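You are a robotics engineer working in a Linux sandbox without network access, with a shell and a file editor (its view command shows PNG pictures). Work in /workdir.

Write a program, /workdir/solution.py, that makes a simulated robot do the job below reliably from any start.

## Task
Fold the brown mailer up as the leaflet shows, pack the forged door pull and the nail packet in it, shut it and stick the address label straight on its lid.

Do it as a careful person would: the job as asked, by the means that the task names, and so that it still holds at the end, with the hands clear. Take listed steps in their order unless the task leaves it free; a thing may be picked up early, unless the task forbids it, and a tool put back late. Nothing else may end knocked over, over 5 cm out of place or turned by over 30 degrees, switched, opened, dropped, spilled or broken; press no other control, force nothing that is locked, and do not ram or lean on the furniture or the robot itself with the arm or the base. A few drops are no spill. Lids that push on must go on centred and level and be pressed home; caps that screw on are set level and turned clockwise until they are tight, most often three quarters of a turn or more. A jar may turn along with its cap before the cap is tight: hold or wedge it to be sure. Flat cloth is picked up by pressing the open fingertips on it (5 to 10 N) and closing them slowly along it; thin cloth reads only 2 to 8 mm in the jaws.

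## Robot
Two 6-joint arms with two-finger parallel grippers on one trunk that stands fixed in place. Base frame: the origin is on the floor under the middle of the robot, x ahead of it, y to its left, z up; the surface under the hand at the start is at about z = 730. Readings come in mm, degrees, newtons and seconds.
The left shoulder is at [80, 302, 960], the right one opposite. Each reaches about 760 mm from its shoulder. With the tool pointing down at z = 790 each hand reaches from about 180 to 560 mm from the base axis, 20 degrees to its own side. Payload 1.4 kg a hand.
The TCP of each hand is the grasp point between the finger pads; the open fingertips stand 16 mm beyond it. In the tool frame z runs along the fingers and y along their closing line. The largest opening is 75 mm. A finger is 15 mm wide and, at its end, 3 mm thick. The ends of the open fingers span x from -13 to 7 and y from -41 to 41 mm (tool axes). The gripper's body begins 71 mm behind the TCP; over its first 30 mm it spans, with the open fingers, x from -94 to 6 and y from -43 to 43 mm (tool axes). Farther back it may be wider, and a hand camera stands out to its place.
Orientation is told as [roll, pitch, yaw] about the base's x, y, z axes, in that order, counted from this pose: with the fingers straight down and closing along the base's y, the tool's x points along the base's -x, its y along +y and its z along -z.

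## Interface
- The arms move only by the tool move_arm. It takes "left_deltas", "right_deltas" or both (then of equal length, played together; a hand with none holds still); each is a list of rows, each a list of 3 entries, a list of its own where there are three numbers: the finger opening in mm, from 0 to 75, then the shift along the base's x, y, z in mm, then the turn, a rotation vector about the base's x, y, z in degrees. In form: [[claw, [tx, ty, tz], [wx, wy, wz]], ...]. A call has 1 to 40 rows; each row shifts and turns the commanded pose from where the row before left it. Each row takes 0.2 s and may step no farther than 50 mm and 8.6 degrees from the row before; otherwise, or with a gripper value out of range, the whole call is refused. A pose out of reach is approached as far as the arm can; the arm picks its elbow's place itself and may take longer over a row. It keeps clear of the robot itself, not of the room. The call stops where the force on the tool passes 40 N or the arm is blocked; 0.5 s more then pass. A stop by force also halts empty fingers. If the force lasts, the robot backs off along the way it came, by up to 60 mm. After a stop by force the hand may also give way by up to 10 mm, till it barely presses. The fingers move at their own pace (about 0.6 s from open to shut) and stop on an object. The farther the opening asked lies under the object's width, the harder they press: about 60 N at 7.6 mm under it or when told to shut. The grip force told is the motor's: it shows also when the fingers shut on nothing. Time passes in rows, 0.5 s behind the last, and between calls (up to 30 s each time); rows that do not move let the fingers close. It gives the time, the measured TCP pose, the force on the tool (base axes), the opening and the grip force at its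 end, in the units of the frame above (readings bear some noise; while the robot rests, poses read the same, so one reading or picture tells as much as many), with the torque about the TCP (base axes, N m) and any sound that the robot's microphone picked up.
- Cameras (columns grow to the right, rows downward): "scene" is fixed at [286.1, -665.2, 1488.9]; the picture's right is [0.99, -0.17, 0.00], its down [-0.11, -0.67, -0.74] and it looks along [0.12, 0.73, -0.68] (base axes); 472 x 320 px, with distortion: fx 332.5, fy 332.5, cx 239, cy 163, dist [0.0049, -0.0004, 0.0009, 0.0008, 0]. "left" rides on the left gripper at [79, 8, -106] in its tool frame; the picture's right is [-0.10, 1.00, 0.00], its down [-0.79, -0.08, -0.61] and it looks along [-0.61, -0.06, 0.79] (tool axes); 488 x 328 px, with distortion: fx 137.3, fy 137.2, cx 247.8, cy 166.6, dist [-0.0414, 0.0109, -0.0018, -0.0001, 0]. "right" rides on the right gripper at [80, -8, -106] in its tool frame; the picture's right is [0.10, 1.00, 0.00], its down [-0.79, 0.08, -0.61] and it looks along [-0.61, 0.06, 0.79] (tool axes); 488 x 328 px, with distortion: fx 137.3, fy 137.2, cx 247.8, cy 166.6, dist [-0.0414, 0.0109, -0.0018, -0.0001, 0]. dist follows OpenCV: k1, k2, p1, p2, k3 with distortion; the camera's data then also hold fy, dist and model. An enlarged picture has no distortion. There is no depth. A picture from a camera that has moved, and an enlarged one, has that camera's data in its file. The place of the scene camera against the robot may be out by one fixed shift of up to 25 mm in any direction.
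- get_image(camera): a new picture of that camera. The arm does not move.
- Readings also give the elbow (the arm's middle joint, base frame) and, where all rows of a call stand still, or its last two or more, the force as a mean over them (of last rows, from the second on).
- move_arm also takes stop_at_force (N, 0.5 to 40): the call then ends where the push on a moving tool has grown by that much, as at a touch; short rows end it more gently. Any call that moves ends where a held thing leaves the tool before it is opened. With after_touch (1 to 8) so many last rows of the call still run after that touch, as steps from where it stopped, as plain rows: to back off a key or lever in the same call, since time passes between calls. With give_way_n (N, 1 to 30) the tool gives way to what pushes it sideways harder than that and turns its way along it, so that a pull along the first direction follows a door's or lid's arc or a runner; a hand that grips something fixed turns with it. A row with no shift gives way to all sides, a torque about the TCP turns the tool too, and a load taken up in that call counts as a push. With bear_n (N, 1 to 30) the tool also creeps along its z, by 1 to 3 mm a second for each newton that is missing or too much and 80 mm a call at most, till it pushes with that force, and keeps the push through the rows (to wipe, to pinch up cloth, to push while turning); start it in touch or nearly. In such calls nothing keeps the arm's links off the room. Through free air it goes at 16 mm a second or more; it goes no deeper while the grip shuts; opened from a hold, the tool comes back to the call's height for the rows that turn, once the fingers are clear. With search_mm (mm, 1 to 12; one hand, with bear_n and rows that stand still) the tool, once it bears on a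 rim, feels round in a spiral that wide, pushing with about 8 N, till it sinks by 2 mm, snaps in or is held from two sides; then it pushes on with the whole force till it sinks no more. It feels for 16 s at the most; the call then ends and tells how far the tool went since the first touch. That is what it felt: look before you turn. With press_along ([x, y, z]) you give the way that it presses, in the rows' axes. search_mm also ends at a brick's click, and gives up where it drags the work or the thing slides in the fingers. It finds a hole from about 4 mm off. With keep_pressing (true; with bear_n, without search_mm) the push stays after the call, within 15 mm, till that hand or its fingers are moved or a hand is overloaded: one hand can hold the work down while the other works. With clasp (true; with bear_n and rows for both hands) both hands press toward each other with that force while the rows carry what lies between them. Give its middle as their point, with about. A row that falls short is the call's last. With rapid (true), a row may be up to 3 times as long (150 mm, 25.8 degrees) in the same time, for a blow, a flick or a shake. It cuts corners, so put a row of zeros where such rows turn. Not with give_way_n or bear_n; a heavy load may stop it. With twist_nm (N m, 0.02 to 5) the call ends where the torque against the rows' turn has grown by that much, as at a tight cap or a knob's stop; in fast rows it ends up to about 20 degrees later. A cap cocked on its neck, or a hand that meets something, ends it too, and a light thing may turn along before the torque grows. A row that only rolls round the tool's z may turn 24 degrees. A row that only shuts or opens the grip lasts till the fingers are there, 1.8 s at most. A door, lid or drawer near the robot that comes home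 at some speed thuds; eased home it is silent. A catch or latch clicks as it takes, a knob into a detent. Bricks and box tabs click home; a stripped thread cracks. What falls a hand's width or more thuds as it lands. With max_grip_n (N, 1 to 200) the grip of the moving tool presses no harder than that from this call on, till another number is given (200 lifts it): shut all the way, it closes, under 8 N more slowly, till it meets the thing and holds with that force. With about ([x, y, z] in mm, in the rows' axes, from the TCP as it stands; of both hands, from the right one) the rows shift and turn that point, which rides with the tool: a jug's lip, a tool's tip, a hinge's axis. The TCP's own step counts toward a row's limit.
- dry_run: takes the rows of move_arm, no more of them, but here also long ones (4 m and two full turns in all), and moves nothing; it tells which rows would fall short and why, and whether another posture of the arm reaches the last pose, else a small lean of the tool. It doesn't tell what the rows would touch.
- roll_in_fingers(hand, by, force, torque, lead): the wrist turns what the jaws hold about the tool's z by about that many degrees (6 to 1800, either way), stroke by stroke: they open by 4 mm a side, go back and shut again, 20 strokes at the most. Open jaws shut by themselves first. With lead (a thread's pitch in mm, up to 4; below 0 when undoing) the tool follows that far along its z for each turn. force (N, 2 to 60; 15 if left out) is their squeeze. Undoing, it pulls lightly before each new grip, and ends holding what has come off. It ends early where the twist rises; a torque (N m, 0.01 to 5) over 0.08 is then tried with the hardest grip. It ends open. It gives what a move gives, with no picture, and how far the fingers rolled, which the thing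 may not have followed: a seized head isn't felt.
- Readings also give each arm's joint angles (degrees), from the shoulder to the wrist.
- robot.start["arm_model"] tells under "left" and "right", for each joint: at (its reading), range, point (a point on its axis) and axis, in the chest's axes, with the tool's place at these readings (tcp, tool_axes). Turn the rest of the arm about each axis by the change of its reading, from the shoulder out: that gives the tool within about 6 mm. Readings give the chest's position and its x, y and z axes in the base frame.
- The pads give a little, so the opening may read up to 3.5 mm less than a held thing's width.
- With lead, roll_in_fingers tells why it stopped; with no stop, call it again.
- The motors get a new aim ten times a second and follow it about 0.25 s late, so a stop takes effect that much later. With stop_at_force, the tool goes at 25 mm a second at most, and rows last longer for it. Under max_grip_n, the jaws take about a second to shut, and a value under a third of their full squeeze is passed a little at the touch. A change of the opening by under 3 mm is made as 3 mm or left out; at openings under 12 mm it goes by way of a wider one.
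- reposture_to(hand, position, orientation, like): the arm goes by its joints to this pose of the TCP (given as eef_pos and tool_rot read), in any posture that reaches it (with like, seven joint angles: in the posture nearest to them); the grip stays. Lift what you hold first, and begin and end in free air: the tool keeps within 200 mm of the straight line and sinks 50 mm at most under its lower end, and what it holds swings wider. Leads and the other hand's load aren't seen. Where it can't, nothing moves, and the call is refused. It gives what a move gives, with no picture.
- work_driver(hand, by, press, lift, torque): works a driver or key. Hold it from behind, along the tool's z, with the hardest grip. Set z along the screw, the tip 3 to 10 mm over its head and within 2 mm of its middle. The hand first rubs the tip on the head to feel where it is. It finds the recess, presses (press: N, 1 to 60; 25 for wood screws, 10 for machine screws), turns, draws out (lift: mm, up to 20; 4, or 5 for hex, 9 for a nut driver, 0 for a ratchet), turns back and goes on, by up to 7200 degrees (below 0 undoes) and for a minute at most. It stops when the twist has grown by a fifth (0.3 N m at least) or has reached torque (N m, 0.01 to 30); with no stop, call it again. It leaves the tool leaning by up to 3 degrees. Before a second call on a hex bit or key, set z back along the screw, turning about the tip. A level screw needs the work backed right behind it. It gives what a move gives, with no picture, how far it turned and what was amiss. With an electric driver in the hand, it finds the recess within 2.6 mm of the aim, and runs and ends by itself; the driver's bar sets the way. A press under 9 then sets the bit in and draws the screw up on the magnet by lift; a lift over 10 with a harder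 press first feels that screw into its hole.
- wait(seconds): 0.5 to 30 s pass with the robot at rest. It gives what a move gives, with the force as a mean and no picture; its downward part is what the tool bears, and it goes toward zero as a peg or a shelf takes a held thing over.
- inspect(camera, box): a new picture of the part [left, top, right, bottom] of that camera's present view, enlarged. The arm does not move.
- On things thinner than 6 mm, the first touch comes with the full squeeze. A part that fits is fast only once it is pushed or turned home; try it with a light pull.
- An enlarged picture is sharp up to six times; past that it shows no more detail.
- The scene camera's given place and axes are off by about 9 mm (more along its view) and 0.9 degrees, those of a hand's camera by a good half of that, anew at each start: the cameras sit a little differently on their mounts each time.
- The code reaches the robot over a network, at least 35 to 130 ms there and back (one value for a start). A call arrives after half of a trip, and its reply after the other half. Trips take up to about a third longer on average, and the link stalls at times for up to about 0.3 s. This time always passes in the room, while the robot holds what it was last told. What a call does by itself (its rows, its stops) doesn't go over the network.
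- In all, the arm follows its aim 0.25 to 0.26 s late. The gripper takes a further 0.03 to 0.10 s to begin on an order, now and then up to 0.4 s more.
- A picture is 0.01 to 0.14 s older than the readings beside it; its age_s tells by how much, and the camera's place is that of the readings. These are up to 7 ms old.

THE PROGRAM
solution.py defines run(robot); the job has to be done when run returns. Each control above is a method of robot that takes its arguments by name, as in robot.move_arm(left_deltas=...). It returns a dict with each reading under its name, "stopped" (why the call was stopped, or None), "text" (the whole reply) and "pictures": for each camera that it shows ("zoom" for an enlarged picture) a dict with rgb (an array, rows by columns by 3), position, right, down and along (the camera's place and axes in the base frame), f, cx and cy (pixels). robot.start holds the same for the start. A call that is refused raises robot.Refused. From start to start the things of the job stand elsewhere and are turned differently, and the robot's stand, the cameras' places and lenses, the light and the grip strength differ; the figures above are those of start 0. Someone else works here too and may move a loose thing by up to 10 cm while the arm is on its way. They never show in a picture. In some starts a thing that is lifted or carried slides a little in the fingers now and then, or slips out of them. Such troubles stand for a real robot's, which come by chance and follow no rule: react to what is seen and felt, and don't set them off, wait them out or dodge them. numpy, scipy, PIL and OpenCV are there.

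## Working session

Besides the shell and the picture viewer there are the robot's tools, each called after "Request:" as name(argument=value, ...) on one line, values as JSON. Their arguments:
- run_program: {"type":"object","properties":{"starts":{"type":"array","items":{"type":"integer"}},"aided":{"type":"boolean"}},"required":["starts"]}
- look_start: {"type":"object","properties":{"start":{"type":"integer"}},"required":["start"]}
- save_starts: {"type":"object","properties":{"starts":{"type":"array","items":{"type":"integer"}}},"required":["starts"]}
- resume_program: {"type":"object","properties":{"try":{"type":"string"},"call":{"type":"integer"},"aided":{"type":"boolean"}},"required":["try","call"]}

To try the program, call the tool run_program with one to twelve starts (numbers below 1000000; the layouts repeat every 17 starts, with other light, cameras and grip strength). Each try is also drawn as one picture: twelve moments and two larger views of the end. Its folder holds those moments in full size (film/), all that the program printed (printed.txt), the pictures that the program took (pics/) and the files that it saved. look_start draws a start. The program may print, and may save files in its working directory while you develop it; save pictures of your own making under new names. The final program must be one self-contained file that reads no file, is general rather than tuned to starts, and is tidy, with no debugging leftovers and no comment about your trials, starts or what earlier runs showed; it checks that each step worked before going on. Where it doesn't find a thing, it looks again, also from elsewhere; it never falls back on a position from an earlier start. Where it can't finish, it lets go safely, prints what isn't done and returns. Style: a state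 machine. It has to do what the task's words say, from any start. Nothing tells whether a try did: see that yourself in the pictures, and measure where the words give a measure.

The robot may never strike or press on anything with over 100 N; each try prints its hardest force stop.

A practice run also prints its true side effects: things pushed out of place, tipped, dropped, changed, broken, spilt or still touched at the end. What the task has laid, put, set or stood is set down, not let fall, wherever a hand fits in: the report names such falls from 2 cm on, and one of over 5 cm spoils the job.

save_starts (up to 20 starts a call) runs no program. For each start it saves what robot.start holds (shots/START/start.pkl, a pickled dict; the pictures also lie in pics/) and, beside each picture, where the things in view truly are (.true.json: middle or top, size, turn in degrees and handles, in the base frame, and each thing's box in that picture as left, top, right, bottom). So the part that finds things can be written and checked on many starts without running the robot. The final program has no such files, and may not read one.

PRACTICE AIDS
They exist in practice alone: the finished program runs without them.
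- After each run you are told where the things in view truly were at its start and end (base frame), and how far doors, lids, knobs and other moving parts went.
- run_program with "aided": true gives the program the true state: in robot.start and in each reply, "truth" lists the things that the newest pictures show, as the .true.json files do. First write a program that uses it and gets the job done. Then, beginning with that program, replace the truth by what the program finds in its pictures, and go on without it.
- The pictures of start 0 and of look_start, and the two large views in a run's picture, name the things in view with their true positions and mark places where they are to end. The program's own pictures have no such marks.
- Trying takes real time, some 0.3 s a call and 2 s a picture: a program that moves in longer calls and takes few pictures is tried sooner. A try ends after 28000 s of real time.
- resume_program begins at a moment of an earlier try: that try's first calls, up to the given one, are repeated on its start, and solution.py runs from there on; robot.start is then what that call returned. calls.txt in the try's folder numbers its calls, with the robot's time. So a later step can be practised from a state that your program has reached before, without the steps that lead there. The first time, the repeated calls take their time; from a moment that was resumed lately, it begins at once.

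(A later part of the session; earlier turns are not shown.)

```bash
cd /workdir && cat src/y_job.py
```

```text
# ---------------------------------------------------------------- the job

ATTEMPTS = 5
# The hinges that each state may move; * stands for the side that is worked on.
IN_PLAY = {'curl_lid': ('lid', 'tuck'), 'front_wall': ('front', 'lid', 'front ear+', 'front ear-'),
           'raise_lid': ('back', 'lid', 'tuck'), 'back_wall': ('front', 'back', 'lid', 'back ear+', 'back ear-'),
           'ears': ('front', 'back', 'front ear*', 'back ear*'),
           'side_wall': ('front', 'back', 'front ear*', 'back ear*', 'outer*', 'top*', 'inner*'),
           'pack': ('lid',), 'wing': ('lid', 'wing*'), 'tuck': ('lid', 'tuck'), 'shut': ('lid', 'tuck')}
CLICKED = {'front': 90.5, 'back': 89.5, 'front ear*': 89.5, 'back ear*': 89.5, 'outer*': 89.5, 'top*': 87, 'inner*': 92}
# How a lid that has been let go may stand: shut, ajar with its flap inside, with the flap on the front wall, or open.
LID_RESTS = [{'lid': lid, 'tuck': tuck} for lid, tuck in ((91, 88), (70, 100), (52, 62), (28, 72))]
SHUT = {**LID_RESTS[0], 'wing+': 96, 'wing-': 96}


class Job(Worker):
    """The state machine. Each state looks first, does what is left of its step, checks it and names the next."""

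    FIRST = 'survey'
    pinch = None

    def survey(self):
        rig, eyes, views, scenes = self.rig, self.eyes, [], [self.eyes.take('scene')]
        unseen = grid(np.arange(150, 800, 20), span(600, 20), [0])
        unseen[:, 2] = TABLE + np.maximum(np.where(unseen[:, 1] < -40, 80, 35), 2 * (unseen[:, 0] - 540)).clip(0, 330)
        rig.obstacles = cKDTree(unseen)
        rig.travel('right', aloft('right', *SURVEY[1]))
        for hand in HANDS:
            for pose in SURVEY:
                rig.travel(hand, aloft(hand, *pose).shifted(15 * self.attempt * UP))
                views.append(eyes.take(hand))
            scenes.append(eyes.take('scene'))
        if not eyes.calibrate(views + scenes, 3):
            raise Trouble('the flat blank is not found')
        views = [eyes.locate(view) for view in views]
        places = {name: seek(views, name, *WHOLE_BENCH) for name in (*PACKING, 'label')}
        for name, place in places.items():
            if not place:
                raise Trouble(f'the {name} is not found')
        self.bench, self.tracker = Bench(rig, views, places), Tracker(eyes)
        return 'curl_lid'

    def curl_lid(self):
        """Lifts the lid's edge by friction. The set that this leaves in its fold lets the blank be rocked."""
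        rig, (front, back) = self.rig, self.station('walls', 1, -1)
        P, push = self.place(), (21, 27, 16)[self.attempt % 3]
        self.approach({front: lid_root(P, 50), back: lid_edge(P, 0, 12).shifted(50 * UP)})
        P = self.look()
        rig.press({front: lid_root(P, 2)}, 24)
        rig.press({back: lid_edge(P, 0, 7)}, 8)
        against = lid_edge(P, 0, push=push)
        rig.go(back, against._replace(push=against.push + rig.goal[back].push), speed=3)
        rig.go(back, against, lid_edge(P, 3, push=push), speed=0.8)
        rig.go(back, *[lid_edge(P, angle, push=push) for angle in range(9, 55, 9)], speed=7)
        rig.go(back, lid_edge(P, 52, 30), lid_edge(P, 52, 80), speed=15)
        rig.go(front, lid_root(P, 50))
        self.watch({'lid': 10})
        if self.angle('lid') < 8:
            raise Trouble('the lid has not lifted')
        return 'front_wall'

    def front_wall(self):
        rig, (front, back) = self.rig, hands_of('walls', self.mirror)
        P = self.watch()
        if self.angle('front') < 45:
            self.approach({front: at_front(P, -128, 38), back: poke(P, 170, 80, 10)})
            rig.press({back: poke(P, 170, 2, 10)}, 14)
            rig.go(front, at_front(P, -118, 8), at_front(P, -76, 7), speed=10)
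            rig.go(back, poke(P, 170, 50, 10), poke(P, 22, 60, 40, x=BESIDE), speed=20)
            rig.press({back: poke(P, 22, 2, 40, x=BESIDE)}, 22)
            P = self.look({'front': 19, 'back': 6})
            rig.follow(front, [on_wall(P, -1, 30, angle, 55, BESIDE) for angle in (25, 38, 50, 62)], every=1)
        else:
            self.approach({front: at_front(P, -105, 60), back: poke(P, 22, 60, 40, x=BESIDE)})
            rig.press({back: poke(P, 22, 2, 40, x=BESIDE)}, 22)
            rig.go(front, at_front(P, -100, 20), on_wall(P, -1, 32, self.angle('front') - 15, 50, BESIDE))
        P = self.crease(front, 'front', BESIDE)
        rig.go(front, on_wall(P, -1, 40, 140, 25, BESIDE), on_wall(P, -1, 40, 115, 35, BESIDE), poke(P, -70, 50, -45, x=BESIDE),
               poke(P, -90, 80, -45, x=BESIDE), speed=10)
        rig.go(back, poke(P, 25, 20, 40, x=BESIDE), poke(P, 90, 110, 40, x=BESIDE))
        self.watch({'front': 91, 'front ear+': -39, 'front ear-': -39})
        if self.angle('front') < 15:
            raise Trouble('no finger has got under the front wall', 'curl_lid')
        if self.angle('front') < 84:
            raise Trouble('the front wall does not stay upright')
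        return 'raise_lid'

    def crease(self, hand, wall, x):
        """Folds a long wall far over and holds it there, so that it springs back to upright."""
        sense, P = 1 if wall == 'back' else -1, self.place()
        self.rig.follow(hand, [on_wall(P, sense, *step, x) for step in (
            (32, 76, 50), (33, 90, 47), (35, 105, 42), (37, 120, 35), (39, 132, 28), (40, 140, 24))], limit=22, every=1, again=1)
        P = self.look({wall: 138} if sense < 0 else {wall: 120}, 4 if sense < 0 else 8)
        self.rig.follow(hand, [on_wall(P, sense, 41, angle, 23, x) for angle in (140, 148, 156, 162, 164, 164)],
                        speed=4, limit=25, every=1, pause=1.5, onward=True)
        self.rig.wait(8)
        return P

    def raise_lid(self):
        """Pulls the lid and the back wall up by the tuck flap, which gives the back wall's fold a first set."""
        rig, (front, back) = self.rig, hands_of('walls', self.mirror)
        P = self.watch()
        self.approach({front: poke(P, 5, 80, -20), back: tuck_edge(P, 268, 70, 35, 50)})
        rig.press({front: poke(P, 5, 2, -20)}, 25)
        rig.go(back, tuck_edge(P, 266, 30, 35, 50), tuck_edge(P, 262, 7, 38, 50), tuck_edge(P, 238, 6, 45, 50), speed=10)
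        rig.goal[back] = rig.goal[back]._replace(tip=vec(1, 0, 16))
        if not 1 < rig.grip(back, 0) < 6:
            raise Trouble('the tuck flap is not in the jaws')
        length = norm(P.local(rig.tip(back))[1:] - (208, 16))
        rig.go(back, *[lid_raised(P, angle, length, 12) for angle in (12, *range(20, 91, 10))], speed=12)
        rig.wait(3)
        rig.go(back, lid_raised(P, 70, length))
        rig.grip(back, 50)
        rig.go(back, tuck_edge(P, 150, 200, 25, 50))
        rig.go(front, poke(P, 2, 15, -20), poke(P, -20, 80, -24))
        self.watch({'back': 40, 'lid': 19, 'tuck': 7}, 6)
        if self.angle('back') < 22:
            raise Trouble('the back wall has not risen')
        return 'back_wall'

    def back_wall(self):
        rig, (front, back) = self.rig, hands_of('walls', self.mirror)
        P = self.watch()
        self.approach({front: poke(P, 5, 80, -20), back: poke(P, 215, 70, 50)})
        rig.press({front: poke(P, 5, 2, -20)}, 25)
        rig.go(back, poke(P, 160, 25, 55), poke(P, 100, 14, 55), speed=20)
        rig.follow(back, [on_wall(P, 1, 36, angle, 55) for angle in (40, 55, 70, 85)])
        rig.follow(back, [on_wall(P, 1, 40, *step) for step in ((100, 50), (112, 48), (124, 45), (134, 42))],
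                   limit=22, again=1)
        rig.wait(4)
        rig.go(back, *[on_wall(P, 1, 40, *step) for step in ((110, 48), (85, 50), (58, 52))], speed=12)
        rig.go(front, poke(P, 2, 15, -22), poke(P, -22, 75, -28), poke(P, -75, 75, -30), speed=20)
        P = self.look({'back': 66, 'lid': -3})
        rig.go(front, poke(P, -75, 30, -32))
        rig.press({front: poke(P, -59, 0, -32)}, 18)
        P = self.crease(back, 'back', 0)
        rig.go(back, *[on_wall(P, 1, *step) for step in ((42, 145, 25), (40, 125, 40), (38, 105, 50))],
               poke(P, 80, 35, 50), speed=10)
        rig.move({back: [poke(P, 130, 30, 55), poke(P, 170, 45, 52)],
                  front: [poke(P, -64, 10, -32), poke(P, -90, 50, -30)]}, speed=20)
        self.watch({'back': 90, 'lid': -3, 'back ear+': -23, 'back ear-': -23}, 6)
        if self.angle('back') < 83:
            raise Trouble('the back wall does not stay upright')
        self.mirror = -1
        return 'ears'

    def hold_box(self, hand, z=14, claw=44, push=12):
        """Takes the front wall, sets it upright and holds the box down by it."""
        P = self.place()
        self.take_wall(hand, P, z, claw, wall=self.angle('front'))
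        self.rig.go(hand, clamp(P, z, wall=91), clamp(P, z, push=push, wall=91), speed=5, spin=3)
        return self.look({'front': 90})

    def ears(self):
        rig, (work, hold) = self.rig, self.station('side', self.mirror)
        P = self.hold_box(hold)
        for wall, sense in (('front', -1), ('back', 1)):
            stand, start = self.angle(wall), self.angle(wall + ' ear*') - 22
            if start > 55:
                continue
            ear = lambda angle, radius=38: on_ear(P, wall, stand, angle, radius)
            if sense < 0:
                rig.travel(work, ear(start).shifted(70 * UP))
            else:
                rig.travel(work, by_ear(P, wall, (175, 60, 90)))
                rig.go(work, ear(start + 15, 75).shifted(8 * UP), ear(start, 55))
            rig.go(work, ear(start))
            rig.follow(work, [ear(angle) for angle in [*np.arange(start + 25, 50, 22), 65, 85]], every=3)
            rig.follow(work, [ear(angle) for angle in (100, 115, 130, 145)], again=1)
            rig.wait(9)
            rig.go(work, *[ear(angle) for angle in (120, 100, 75, 55)], by_ear(P, wall, (140, 25 * sense, 25)), speed=12)
            rig.go(work, by_ear(P, wall, (165, 25 * sense, 110)))
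            P = self.look({wall + ' ear*': 85})
        self.leave_wall(hold, P, 14, 44)
        self.watch({'back': 87, 'front ear*': 87, 'back ear*': 83})
        if min(self.angle('front ear*'), self.angle('back ear*')) < 70:
            raise Trouble('an ear does not stay in')
        return 'side_wall'

    def side_wall(self):
        rig, (work, hold) = self.rig, self.station('side', self.mirror)
        P = self.hold_box(hold)
        rig.travel(work, on_side(P, 215, 45, 45, 0, -12))
        rig.go(hold, clamp(P, wall=86, lean=-33).shifted(22 * UP), speed=10)
        rig.go(work, on_side(P, 205, 12, 50, 0, -12), on_side(P, 172, 10, 55, 0, -12), speed=10)
        rig.go(hold, clamp(P, wall=91), clamp(P, push=15, wall=91), speed=6, spin=3)
        P = self.look({'outer*': 13}, 6)
        rig.follow(work, [on_side(P, *arc(88.2, 1, 84, angle, 4), 50) for angle in (20, 35, 50, 65, 78, 90)])

        def over(angle, lean):
            return on_side(P, 86 - 30 * sin(angle) + 4 * cos(angle), 54 + 30 * cos(angle) + 2 * sin(angle), lean, 54)

        rig.go(work, over(0, 45), speed=4)
        rig.follow(work, [over(*step) for step in ((20, 42), (40, 38), (60, 34), (80, 30))])
        rig.follow(work, [over(95, 24), over(110, 18)])
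        rig.go(work, on_side(P, 56, 34, 8, 54), on_side(P, 60, 18, 0, 50), speed=4)
        P = self.look({'outer*': 90, 'top*': 98, 'inner*': 42, 'front ear*': 90, 'back ear*': 90})
        clicks = rig.clicks
        rig.go(work, astride_side(P, 11, 32), speed=3)
        rig.go(work, astride_side(P, 10, 22), astride_side(P, 13, 0), astride_side(P, 15, 0), speed=2)
        rig.wait(8)
        rig.go(work, astride_side(P, 14, 0), speed=1, max_grip_n=8)
        rig.wait(1)
        for z, push in ((11, 10), (8, 15), (6, 18)):
            rig.go(work, astride_side(P, z, 0, push), speed=1)
        rig.go(work, astride_side(P, 7, 0), speed=1, max_grip_n=3)
        rig.wait(1)
        rig.grip(work, 40)
        rig.go(work, astride_side(P, 25, 40), astride_side(P, 68, 40), speed=10, max_grip_n=200)
        rig.go(work, on_side_top(P, 75))
        rig.go(work, on_side_top(P, 61), speed=5)
        rig.go(work, on_side_top(P, 56, 6), on_side_top(P, 55, 14), on_side_top(P, 55, 22), speed=2)
        rig.go(work, on_side_top(P, 80), speed=10)
        self.leave_wall(hold, P, 14, 44)
        if rig.clicks == clicks:
            raise Trouble('the side wall has not clicked home')
        self.tracker.lock(self.sided(CLICKED))
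        self.mirror = -self.mirror
        return 'ears' if self.mirror > 0 else 'pack'

    def pack(self):
        name = next(name for name in PACKING if name not in self.packed)
        if self.attempt:
            self.watch()
        else:
            self.station('wing', self.mirror)
        for _ in range(4):
            slot = Place(self.place().world((0, PACKING[name].y, 0)), self.place().yaw)
            hand = self.transfer(name, lambda: slot)
            place = self.bench.places[name]
            place = self.in_box(place) and self.seek_in_box(hand, name) or place
            if (abs(slot.local(place.origin)[:2]) < PACKING[name].slack).all() and abs(sin(place.yaw - slot.yaw)) < 0.15:
                del self.bench.places[name]
                self.packed.append(name)
                return 'pack' if len(self.packed) < len(PACKING) else 'wing'
        raise Trouble(f'the {name} does not get to its place in the box')

    def wing(self):
        rig, (work, hold) = self.rig, self.station('wing', self.mirror)
        P = self.hold_box(hold, 28, 34, 10)
        lid, wing = self.lid_lean(), self.angle('wing*')
        if wing < 45:
            rig.travel(work, wing_grip(P, lid, wing, 44, 50))
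            rig.go(work, wing_grip(P, lid, wing, 44), speed=12)
            if not 1 < rig.grip(work, 0) < 6:
                raise Trouble('the wing is not in the jaws')
            rig.go(work, *[wing_grip(P, -4, angle, 0) for angle in (20, 40, 60, 80, 100, 118)], speed=10)
            rig.wait(5)
            rig.go(work, *[wing_grip(P, -4, angle, 0) for angle in (100, 80, 68)], speed=10)
            rig.grip(work, 24)
            rig.go(work, wing_grip(P, -4, 68, 24, 36), speed=15)
            P = self.look({'wing*': 65, 'lid': -4})
            lid = self.lid_lean()
            rig.go(work, wing_clip(P, lid, 135, 36, 9))
        else:
            rig.travel(work, wing_clip(P, lid, 135, 36, 9))
        rig.go(work, wing_clip(P, lid, 100, 36, 9), wing_clip(P, lid, 72, 36, 9), speed=8)
        rig.go(work, wing_clip(P, lid, 66, 28, 2), wing_clip(P, lid, 46, 26, 2), speed=5)
        rig.go(work, wing_clip(P, lid, 44, 12, 2), speed=2)
        rig.wait(4)
        rig.go(work, *[wing_clip(P, lid, *step) for step in ((44, 28, 4), (70, 34, 7), (135, 40, 9))], speed=8)
        self.leave_wall(hold, P, 28, 34)
        self.watch({'wing*': 95, 'lid': lid})
        if self.angle('wing*') < 88:
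            raise Trouble('a wing does not stay in')
        self.mirror = -self.mirror
        return 'wing' if self.mirror > 0 else 'tuck'

    def tuck(self):
        rig, (work, hold) = self.rig, self.station('tuck', 1, -1)
        P = self.hold_box(hold, 28, 34, 10)
        lid, tuck = self.lid_lean(), self.angle('tuck')
        rig.travel(work, tuck_grip(P, lid, tuck, 44, aside=90))
        rig.go(work, tuck_grip(P, lid, tuck, 44), speed=12)
        if not 1 < rig.grip(work, 0) < 6:
            raise Trouble('the tuck flap is not in the jaws')
        steps = (-8, 30), (-14, 60), (-20, 80), (-26, 100), (-29, 114)
        rig.go(work, *[tuck_grip(P, *step, 0) for step in steps if step[1] > tuck], speed=10)
        rig.wait(7)
        rig.go(work, tuck_grip(P, -21, 88, 0), tuck_grip(P, -14, 66, 0), speed=10)
        rig.grip(work, 24)
        rig.go(work, tuck_grip(P, -14, 66, 24, 60), speed=15)
        self.leave_wall(hold, P, 28, 34)
        self.watch({'tuck': 62, 'lid': -11})
        if self.angle('tuck') < 48:
            raise Trouble('the tuck flap does not stay bent')
        return 'shut'

    def shut(self):
        """Gets the tuck flap into the box and presses the lid home."""
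        rig = self.rig
        self.watch(rivals=LID_RESTS if self.attempt else ())
        if self.angle('lid') < 25:
            self.station('shut', 1, -1)
        work, hold = hands_of('shut', self.mirror)
        if self.angle('lid') > 62 and self.angle('tuck') > 80:
            self.approach({work: on_lid(self.place(), self.angle('lid')).shifted(35 * UP)})
        else:
            self.steer_in(work, hold)
        P = self.place()
        rig.go(work, *[on_lid(P, lid, push) for lid, push in ((86, 6), (91, 8), (91, 16))], speed=4)
        rig.wait(8)
        rig.go(work, on_lid(P, 90).shifted(15 * UP), on_lid(P, 90).shifted(70 * UP), speed=12)
        self.watch(SHUT, rivals=LID_RESTS[1:])
        if self.angle('lid') < 87:
            raise Trouble('the lid does not stay shut')
        self.tracker.lock(SHUT)
        return 'take_label'

    def steer_in(self, work, hold):
        """Lowers the lid by the tuck flap and bends that in behind the front wall, with the other hand as a stop
        behind the box. Ends with a finger on the lid."""
        rig, P, lid, tuck = self.rig, self.place(), self.lid_lean(), self.angle('tuck')
        self.approach({work: on_tuck(P, lid, tuck, 25, 25)})
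        rig.go(work, on_tuck(P, lid, tuck, 4, 25), speed=8)
        steps = (5, 82), (18, 79), (30, 75), (40, 71), (48, 68), (53, 66)
        rig.follow(work, [on_tuck(P, *step, 2) for step in steps if step[0] > min(lid, 50)], speed=8)
        P = self.look({'lid': 54, 'tuck': 68}, 8, clear=True)
        rig.travel(hold, backstop(P, 90, 45))
        rig.press({hold: backstop(P, 67, 0)}, 18)
        rig.follow(work, [on_tuck(P, 55, bend) for bend in (75, 84, 92, 99, 105)], speed=5, every=1, again=1)
        for inward in (0, 3.5, 7):
            if inward:
                rig.follow(work, [guiding(P, inward - 43, 84)], speed=3, onward=True)
            P = self.look({'lid': 56, 'tuck': 106}, 8, clear=True)
            if self.angle('tuck') > 98:
                break
        log('bend', inward)
        if self.angle('tuck') < 90:
            raise Trouble('the tuck flap does not bend in')
        steps = (inward - 43, 78), (inward - 43, 72), (inward - 43, 66), (inward - 45, 61), (inward / 2 - 47, 57), (-48, 55)
        rig.follow(work, [guiding(P, *step) for step in steps], speed=3, every=1, onward=True)
        rig.go(work, on_lid(P, 82, 4, 8, 42), on_lid(P, 85, 4), speed=3, spin=3)
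        rig.go(hold, backstop(P, 75, 10), backstop(P, 90, 50), speed=20)

    def find_label(self, hand):
        """Where the label lies on its feeder, if it does."""
        last = self.bench.places['label']
        edge = last.world(grid((-70, 70), (-40, 70), [75]))
        return seek(self.views_of(hand, edge.mean(0), 230, (170, 130), edge), 'label', last.xy, (140, 140))

    def take_label(self):
        rig, merits = self.rig, self.bench.labelling(self.tracker.shape[None, :3])
        self.pinch = pinch = sorted(merits, key=merits.get)[-1 - self.attempt // 2]
        hand = pinch.hand
        log('pinch', pinch, merits[pinch])
        self.retire(OTHER[hand])
        found = self.find_label(hand)
        if not found:
            raise Trouble('the label is not found on its feeder')
        L = Place(found.xy, found.yaw, pinch.mirror)
        log('label', L.xy, L.yaw)
        rig.travel(hand, label_pinch(L, pinch, 36, 95, 26))
        deep = (0, -4, 3, -7, 0)[self.attempt]
        rig.follow(hand, [label_pinch(L, pinch, out, 75, 26) for out in (35, 29, deep)], every=1, again=1)
        peek(self, 'in', L.world((0, 0, 75)))
        if rig.grip(hand, 0) > 2.5:
            rig.grip(hand, 26)
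            rig.go(hand, label_pinch(L, pinch, 36, 75, 26), speed=6)
            raise Trouble('the jaws have shut on the feeder')
        peek(self, 'grip', L.world((0, 0, 75)))
        rig.go(hand, label_pinch(L, pinch, 4, 85), label_pinch(L, pinch, 8, 105), speed=3)
        rig.go(hand, label_pinch(L, pinch, 8, 105).shifted(40 * UP), speed=8)
        peek(self, 'off', L.world((0, -30, 75)))
        P = Place(ZERO, 0, L.mirror)
        held = label_lay(P, pinch, 48)
        rig.cargo[hand] = (P.world(hanging(grid(span(37, 9), span(22, 11), [0]), 48)) - held.tcp()) @ held.R
        return 'stick_label'

    def label_over(self, hand, P, name, heights):
        """Sees the label on or over the lid; `heights` gives its height at points in the box's frame."""
        view = self.eyes.take(hand, P.world(grid((-90, 90), (-56, 56), (LID, LID + 45))))
        xs, ys = (at + span(75, 1) for at in P.xy)
        floor = heights(P.local(plane(xs, ys, 0)))[..., 2]
        place, score = find([view], name, xs, ys, P.yaw + span(24, 1), floor)
        log('seen', name, P.local(place.origin), wrap(place.yaw - P.yaw), round(score, 2))
        peek(self, 'seen', P.world((0, 0, LID)))
        return place if score > THINGS[name].least else None

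    def aim_label(self, work, helper, side):
        """Brings the held label over the middle of the lid, as the other hand sees it from one side.
        Gives the place that the hand has to aim at for that, or None if no label is seen."""
        rig, P = self.rig, self.place()
        self.approach({work: label_lay(P, self.pinch, 70, back=60)})
        self.face(helper, P.world((-15, 0, LID + 20)), 210, azimuth(-P.axes[:, 0]) + side, 76 - abs(side) / 5)
        P = aim = self.look()
        rig.travel(work, label_lay(P, self.pinch, 70, back=20))
        rig.go(work, label_lay(P, self.pinch, 52), speed=8)
        for _ in range(4):
            seen = self.label_over(helper, P, 'held label', lambda points: hanging(points, 52))
            if not seen:
                return None
            shift, twist = P.xy - seen.xy, wrap(P.yaw - seen.yaw)
            if norm(shift) < 2 and abs(twist) < 1.5:
                break
            aim = Place(aim.xy + shift, aim.yaw + twist, self.mirror)
            rig.go(work, label_lay(aim, self.pinch, 52), speed=5)
        return aim

    def stick_label(self):
        """Lays the label's free end on the lid, presses it on with the other hand, and lets the held end go."""
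        rig, pinch = self.rig, self.pinch
        work, helper = pinch.hand, OTHER[pinch.hand]
        self.mirror = -SIDE[work]
        aim = self.aim_label(work, helper, 0) or self.aim_label(work, helper, 50 * SIDE[work])
        if not aim:
            self.retire(work)
            if not self.find_label(helper):
                raise Trouble('the label is lost', 'give_up')
            rig.cargo[work] = NOTHING
            raise Trouble('the label has stayed on its feeder', 'take_label')
        P = self.place()
        rig.go(work, *[label_lay(aim, pinch, height, back=back) for height, back in ((30, 0), (18, 3), (6, 5))], speed=3)
        rig.cargo[work] = NOTHING
        peek(self, 'down', P.world((0, 0, LID)))
        rig.travel(helper, dab(P, -28, 40))
        self.rub(helper, P, (-28, -6))
        rig.go(work, label_lay(aim, pinch, 10, 10, 5), speed=2)
        rig.go(work, *[label_lay(aim, pinch, 10, 10, 5, out) for out in (15, 45)], speed=3)
        rig.go(work, label_lay(aim, pinch, 45, 10, 5, 60), speed=15)
        peek(self, 'out', P.world((0, 0, LID)))
        return 'smooth_label'

    def rub(self, hand, P, xs):
        """Presses on the lid at one x after another, and stays down at the last."""
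        for x in xs:
            here = P.local(self.rig.tip(hand))[0]
            self.rig.go(hand, dab(P, here, 13), dab(P, x, 13), speed=8)
            self.rig.go(hand, dab(P, x, 3), dab(P, x, 2, 8), speed=4)

    def smooth_label(self):
        helper, P = OTHER[self.pinch.hand], self.place()
        if self.attempt:
            self.approach({helper: dab(P, 12, 40)})
        self.rub(helper, P, (12, 26, 38, -16, -38))
        self.rig.go(helper, dab(P, -38, 45), speed=12)
        return 'check_label'

    def check_label(self):
        helper, P = OTHER[self.pinch.hand], self.place()
        self.retire(self.pinch.hand)
        self.face(helper, P.world((0, 0, LID)), 230, azimuth(-P.axes[:, 0]) + (0, 50, -50)[self.attempt % 3], 70)
        P = self.look(slide=8)
        seen = self.label_over(helper, P, 'stuck label', lambda points: 0 * points + LID)
        if not seen or norm(seen.xy - P.xy) > 12 or abs(wrap(seen.yaw - P.yaw)) > 6:
            raise Trouble('the label is not seen straight in the middle of the lid')
        return 'done'

    def step(self, state):
        """Runs a state and gives the next. After a trouble it lets go, and as a rule gives the same state again.
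        The attempts are counted anew only where the job has got farther than before."""
        if self.tracker:
            self.tracker.in_play = [self.hinge(name) for name in IN_PLAY.get(state, ())]
        try:
            following = getattr(self, state)()
        except (Trouble, ValueError, self.rig.robot.Refused) as trouble:
            log('TROUBLE', state, repr(trouble))
            print(f'{state}: {trouble.args[0]}')
            self.attempt, self.unsure = self.attempt + 1, True
            self.let_go()
            if self.attempt >= ATTEMPTS:
                return 'give_up'
            return trouble.args[1] if isinstance(trouble, Trouble) and trouble.args[1:] else state
        mark = state, following, self.mirror, len(self.packed)
        if mark not in self.reached:
            self.reached.add(mark)
            self.attempt = 0
        return following

    def give_up(self):
        """Sets down what a hand still carries, and takes both hands away."""
        rig = self.rig
        for hand in [h for h in HANDS if len(rig.cargo[h])]:
            with suppress(Trouble):
                rig.go(hand, rig.goal[hand]._replace(p=vec(*rig.tip(hand)[:2], TABLE + 8)), speed=5, stop_at_force=12)
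            rig.grip(hand, min(75, rig.width(hand) + 15))
            rig.cargo[hand] = NOTHING
        self.let_go()
        for hand in HANDS:
            with suppress(Trouble):
                self.retire(hand)
```

```bash
cd /workdir && cat src/d_mailer.py src/i_poses.py
```

```text
# ---------------------------------------------------------------- the mailer

def both(*half):
    return vec(*half, *[(-x, y) for x, y in half[::-1]])


# In its own frame the blank lies flat, x along the long walls and y toward the lid. For each panel: the one
# that it hangs on, the way it points, how far out its hinge lies, and its outline.
Panel = namedtuple('Panel', 'parent way hinge outline')
CARD, LID = 2.6, 53
EAR = vec((85, 57.3), (131, 57.3), (134.7, 61), (134.7, 87), (110.5, 100.7), (85, 103))
PANELS = {
    'base': Panel(None, ZERO, 0, both((88.2, -54), (88.2, 54))),
    'front': Panel('base', vec(0, -1, 0), 54, both((0.1, -94.3), (7.6, -97.4), (10.7, -105), (85, -105), (85, -54))),
    'back': Panel('base', vec(0, 1, 0), 54, both((85, 54), (85, 105))),
    'lid': Panel('back', vec(0, 1, 0), 105, both((77.3, 105), (77.3, 209.5))),
    'tuck': Panel('lid', vec(0, 1, 0), 209.5,
                  both((72.5, 209.5), (72.5, 233), (71, 241), (66.6, 247.4), (60, 251.8), (52.5, 253.3)))}
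PANELS.update({
    name + mark: Panel(parent.replace('*', mark), vec(sign, 0, 0), hinge, vec(*outline) * [sign, 1])
    for sign, mark in ((1, '+'), (-1, '-')) for name, parent, hinge, outline in (
        ('front ear', 'front', 85, EAR * [1, -1]), ('back ear', 'back', 85, EAR),
        ('wing', 'lid', 77.3, [(77.3, 107.3), (85, 109), (97.5, 118), (108, 132), (118.7, 151), (118.7, 187.5),
                               (77.3, 201.5)]),
        ('outer', 'base', 88.2, [(88.2, -55.3), (139.4, -55.3), (139.4, 55.3), (88.2, 55.3)]),
        ('top', 'outer*', 139.4, [(139.4, -51.3), (146, -51), (146, 51), (139.4, 51.3)]),
        ('inner', 'top*', 146, [(146, -51), (195, -48), (195, 48), (146, 51)]))})
NAMES = list(PANELS)
# A shape is the mailer's x, y and yaw, and then the angle of each hinge.
AT = {name: index for index, name in enumerate(['x', 'y', 'yaw', *NAMES[1:]])}


def shape_of(**values):
    return vec(*[values.get(name, 0) for name in AT])


def frames(shape):
    """Axes and origins of all panels: they take points of the flat blank, z from the card's middle, into the room."""
    R = [Rz(shape[..., 2])]
    t = [shape[..., :3] * [1, 1, 0] + (TABLE + CARD / 2) * UP]
    for name in NAMES[1:]:
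        parent, way, hinge, _ = PANELS[name]
        k = NAMES.index(parent)
        R.append(R[k] @ about(np.cross(way, UP), shape[..., AT[name]]))
        t.append(t[k] + (R[k] - R[-1]) @ (hinge * way))
    return np.stack(R, -3), np.stack(t, -2)


def placed(shape, panels, points):
    R, t = frames(shape)
    return apply(R[..., panels, :, :], points) + t[..., panels, :]


def folded(panel, points, angles):
    """Where points of one panel lie in the mailer's frame at these hinge angles."""
    return placed(shape_of(**angles), NAMES.index(panel), np.asarray(points, float)) - TABLE * UP


def panel_at(points):
    """The panel that each point of the flat blank lies on, or -1."""
    cells = np.clip(np.rint(2 * points[..., :2]).astype(int) + 600, 0, 1199)
    return PLAN[cells[..., 1], cells[..., 0]]


def plan_of_panels():
    plan = np.full((1200, 1200), -1, np.int16)
    for index, panel in enumerate(PANELS.values()):
        cv2.fillPoly(plan, [np.rint(2 * panel.outline + 600).astype(np.int32)], index)
    return plan


def rim_of_panels(step):
    """Points along the panels' edges: their panel, their place, and the way out of the panel."""
    rim = []
    for index, panel in enumerate(PANELS.values()):
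        corners = np.c_[panel.outline, np.zeros(len(panel.outline))]
        for a, b in zip(corners, np.roll(corners, -1, 0)):
            count, out = int(norm(b - a) / step + 0.2), unit(np.cross(b - a, UP))
            out *= -1 if panel_at((a + b) / 2 + 1.5 * out) == index else 1
            rim += [(index, a + (b - a) * (k + 0.5) / count, out) for k in range(count)]
    return [np.array(column) for column in zip(*rim)]


PLAN = plan_of_panels()
RIM_PANEL, RIM, RIM_OUT = rim_of_panels(6)
RIM_NEXT = panel_at(RIM + 3 * RIM_OUT)
FACE = grid(span(200, 8), span(260, 8) + 3, [0])
FACE = FACE[panel_at(FACE) >= 0]
FACE_PANEL = panel_at(FACE)


# ---------------------------------------------------------------- poses of the hands on the mailer

BESIDE = 24     # where a finger meets the front wall beside its notch

# All of them take the mailer's place P. On a side, they are given for +x; the place's mirror gives the other.

def arc(hinge, sense, radius, angle, off=0.0):
    """The point (across, up) that lies `off` the outer face of a panel, which is raised by `angle` about its hinge."""
    return (hinge + sense * (radius * cos(angle) + off * sin(angle)),
            CARD / 2 + radius * sin(angle) - off * cos(angle))


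def poke(P, y, z, lean, x=0):
    """Shut fingers on the middle line, leaning along it."""
    return P.goal((x, y, z), lean=(0, lean))


def at_front(P, y, z):
    """Shut fingers on their way under the front wall. While they are far out, the hand is rolled to need less room."""
    return P.goal((BESIDE, y, z), lean=(0, -55), cam=np.interp(y, (-118, -76), (-40, 0)))


def tuck_edge(P, y, z, lean, claw):
    """The outer one of the open fingers at the tuck flap's edge."""
    return P.goal((0, y, z), lean=(0, lean), claw=claw, finger=(0, 1))


def lid_edge(P, lid, out=0, push=0):
    """The outer one of the open fingers at a wing's edge, beside the tuck flap, with the lid raised by `lid`."""
    way = vec(-0.3, 0.95, 0)
    goal = P.goal(vec(-89, 199, 0) + out * way, lean=(4, 10), cam=8, claw=36, finger=(0, 1), push=-push * way)
    return P.swung(goal, (0, 105, CARD / 2), (1, 0, 0), lid)._replace(R=goal.R)


def lid_root(P, z):
    """Shut fingers on the flat back wall, in line with the push on the wing's edge."""
    return P.goal((-48, 76, z), lean=(0, -28))


def lid_raised(P, angle, length, pull=0):
    """The grip on the tuck flap that holds the back wall and the lid stretched out at this angle."""
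    end = max(45, angle + 5)
    return P.goal((0, 54 + 153 * cos(angle) + length * cos(end), CARD / 2 + 153 * sin(angle) + length * sin(end)),
                  lean=(0, 90 - end), push=(0, pull * cos(angle), pull * sin(angle)))


def on_wall(P, sense, radius, angle, lean, x=0):
    """Shut fingers on the outer face of the front (-1) or back (1) wall."""
    return poke(P, *arc(54 * sense, sense, radius, angle, 3.5), sense * lean, x=x)


def clamp(P, z=14, claw=0, push=0, wall=90, x=-40, lean=-25, cam=180):
    """The jaws astride the front wall, z up from its hinge."""
    return P.goal((x + (z - 14) * tan(lean), -54 - z * cos(wall), z), lean=(lean, wall - 90), cam=cam, claw=claw,
                  push=(0, 0, -push))


def on_ear(P, wall, stand, angle, radius=38):
    """Shut fingers on the outer face of an ear, whose wall stands at `stand` degrees."""
    sense, height = (-1, 14) if wall == 'front' else (1, np.interp(angle, (10, 90, 145), (20, 15, 8)))
    at = folded(wall + ' ear+', (85 + radius, sense * (54 + height), -4), {wall: stand, wall + ' ear+': angle})
    return by_ear(P, wall, at)


def by_ear(P, wall, at):
    return P.goal(at, lean=(40, -22), cam=-120) if wall == 'front' else P.goal(at, lean=(32, -20), cam=-150)


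def on_side(P, x, z, lean, claw=0, toward=-24):
    """The inner finger on a side flap."""
    return P.goal((x, -14, z), lean=(lean, toward), cam=-90, claw=claw, finger=(-1, 0))


def astride_side(P, z, claw, push=0):
    return P.goal((85, -10, z), lean=(np.interp(z, (25, 65), (0, 20)), -22), cam=-90, claw=claw, push=(0, 0, -push))


def on_side_top(P, z, push=0):
    return P.goal((81, -3, z), lean=(32, -8), claw=40, push=(0, 0, -push))


def with_lid(P, goal, lid):
    """A goal that is given for an upright lid, with the lid leaning forward by `lid` degrees."""
    return P.swung(goal, (0, 54, 52.3), (1, 0, 0), lid)


def wing_grip(P, lid, wing, claw, out=0):
    goal = P.goal((99 + out, 54, 112), lean=(38, 0), claw=claw)
    return with_lid(P, P.swung(goal, (77.3, 54, 0), (0, 0, -1), wing), lid)


def wing_clip(P, lid, x, claw, behind):
    """The jaws astride both the lid and its folded wing."""
    return with_lid(P, P.goal((x, 54 + behind - claw / 2, 114), lean=(40, 0), claw=claw), lid)


def tuck_grip(P, lid, tuck, claw, out=0, aside=0):
    goal = P.goal((30 + aside + out * sin(40), 54, 175 + out * cos(40)), lean=(40, 0), claw=claw)
    return with_lid(P, P.swung(goal, (0, 54, 156.8), (1, 0, 0), tuck), lid)


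def on_tuck(P, lid, tuck, off=0, lean=35):
    """Open jaws astride the fold between lid and tuck flap: one finger on the flap's face, the other on the lid,
    well behind the fold, in which it would catch."""
    angles, claw = {'back': 90, 'lid': lid, 'tuck': tuck}, 38
    near = folded('tuck', (0, np.interp(tuck, (62, 105), (227.5, 239.5)), -CARD / 2 - off), angles)
    far = folded('lid', grid([0], np.arange(150, 210), [-5]), angles)
    rise = (far[abs(norm(far - near) - claw).argmin()] - near)[2]
    tilt = np.clip(np.degrees(np.arcsin(np.clip(rise / claw, -1, 1))), np.interp(lid, (-5, 20), (5, -14)), 21)
    return P.goal(near, lean=(lean, -tilt), claw=claw, finger=(0, -1))


def guiding(P, y, z):
    """The near one of the open fingers guides the tuck flap past the front wall as the far one takes the lid down."""
    return P.goal((0, y, z), lean=(35, -21), claw=38, finger=(0, -1))


def on_lid(P, lid, push=0, tilt=0, claw=66):
    """The far one of the open fingers on the lid. With the jaws level, the near one passes before the box."""
    return P.goal(folded('lid', (0, 177, -5), {'back': 90, 'lid': lid}), lean=(33, -tilt), claw=claw, finger=(0, 1),
                  push=(0, 0, -push))


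def backstop(P, y, z):
    """Shut fingers on the table behind the back wall."""
    return P.goal((10, y, z), lean=(-35, 10), cam=180)


# The farthest poses of each stage, in pairs that are taken together: of the hand that works, and of the other.

def label_pinch(L, pinch, out, z, claw=0):
    """Fingers above and below a corner of the label, where it overhangs its feeder."""
    R = L.axes @ Rz(pinch.turn) @ Rx(-90 - pinch.slope) @ Rz(pinch.roll) * [1, L.mirror, 1]
    return Goal(L.world((29 + out * sin(pinch.turn), pinch.y - out * cos(pinch.turn), z)), R, claw, vec(1, 0, 16), ZERO)


def label_lay(P, pinch, height, claw=0, back=0, out=0):
    """The held label over the shut lid, its free end lowest."""
    L = Place(P.xy, P.yaw + 180 * (P.mirror != pinch.mirror), pinch.mirror)
    R = L.axes @ Ry(-25) @ Rx(-10 * cos(pinch.turn)) @ Rz(pinch.turn) @ Rx(-90) @ Rz(pinch.roll) * [1, L.mirror, 1]
    return Goal(L.world((25 + back, pinch.y, LID + height)) - out * R[:, 2], R, claw, vec(1, 0, 16), ZERO)


def hanging(points, height):
    """Points in the box's frame, raised onto the label as it hangs from fingers at this height over the lid."""
    return points * [1, 1, 0] + np.multiply.outer(LID + height - (25 - points[..., 0]) * tan(32), UP)


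def dab(P, x, height, push=0):
    return P.goal((x, 1, LID + height), lean=(-30, 0), cam=180, claw=24, push=(0, 0, -push))


def wall_poses(P):
    hold = poke(P, 5, 2, -20)
    return [(lid_root(P, 2), lid_edge(P, 0, 10)), (lid_root(P, 2), lid_edge(P, 54)),
            (hold, tuck_edge(P, 262, 7, 38, 50)), (hold, lid_raised(P, 90, 20)),
            (hold, tuck_edge(P, 238, 6, 45, 50)), (hold, poke(P, 200, 50, 52)), (hold, poke(P, 100, 14, 55)),
            (hold, tuck_edge(P, 150, 200, 25, 50)),
            (at_front(P, -128, 38), poke(P, 170, 80, 10)), *[(at_front(P, y, 8), poke(P, 170, 3, 10)) for y in (-118, -97, -76)],
            *[(on_wall(P, -1, *step, BESIDE), poke(P, 22, 2, 40, x=BESIDE)) for step in ((30, 25, 55), (43, 160, 22))],
            (poke(P, -58, 0, -32), on_wall(P, 1, 43, 160, 22))]


def side_poses(P):
    work = [on_ear(P, wall, 90, angle) for wall in ('front', 'back') for angle in (-60, 45, 145)]
    work += [on_side(P, 215, 45, 45, 0, -12), on_side(P, 205, 12, 50, 0, -12), on_side(P, 172, 10, 55, 0, -12),
             on_side(P, 92, 85, 50), on_side(P, 60, 18, 0, 50), astride_side(P, 25, 40), astride_side(P, 68, 40),
             on_side_top(P, 55)]
    return [(goal, clamp(P, 80 if k == 0 else 14)) for k, goal in enumerate(work)]


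def wing_poses(P):
    work = [*[wing_grip(P, lid, 0, 44, 50) for lid in (-14, 4)], *[wing_grip(P, -4, wing, 0) for wing in (0, 60, 118)],
            wing_grip(P, -4, 68, 24, 36), wing_clip(P, 0, 44, 28, 2), wing_clip(P, 0, 135, 40, 9)]
    return [(goal, clamp(P, 28)) for goal in work]


def tuck_poses(P):
    work = [tuck_grip(P, 0, 0, 44, aside=90), tuck_grip(P, 0, 0, 0), tuck_grip(P, -29, 114, 0),
            tuck_grip(P, -14, 66, 24, 60)]
    return [(goal, clamp(P, 28)) for goal in work]


def shut_poses(P):
    idle = P.goal((-220, 0, 120), lean=(-30, -10), cam=180)
    return [(on_tuck(P, -8, 62, 25, 25), idle), (on_tuck(P, 5, 82), idle), (on_tuck(P, 18, 79), idle),
            (on_tuck(P, 53, 66), backstop(P, 90, 45)), (guiding(P, -48, 55), backstop(P, 66, 0)),
            (on_lid(P, 90), backstop(P, 90, 45))]
```

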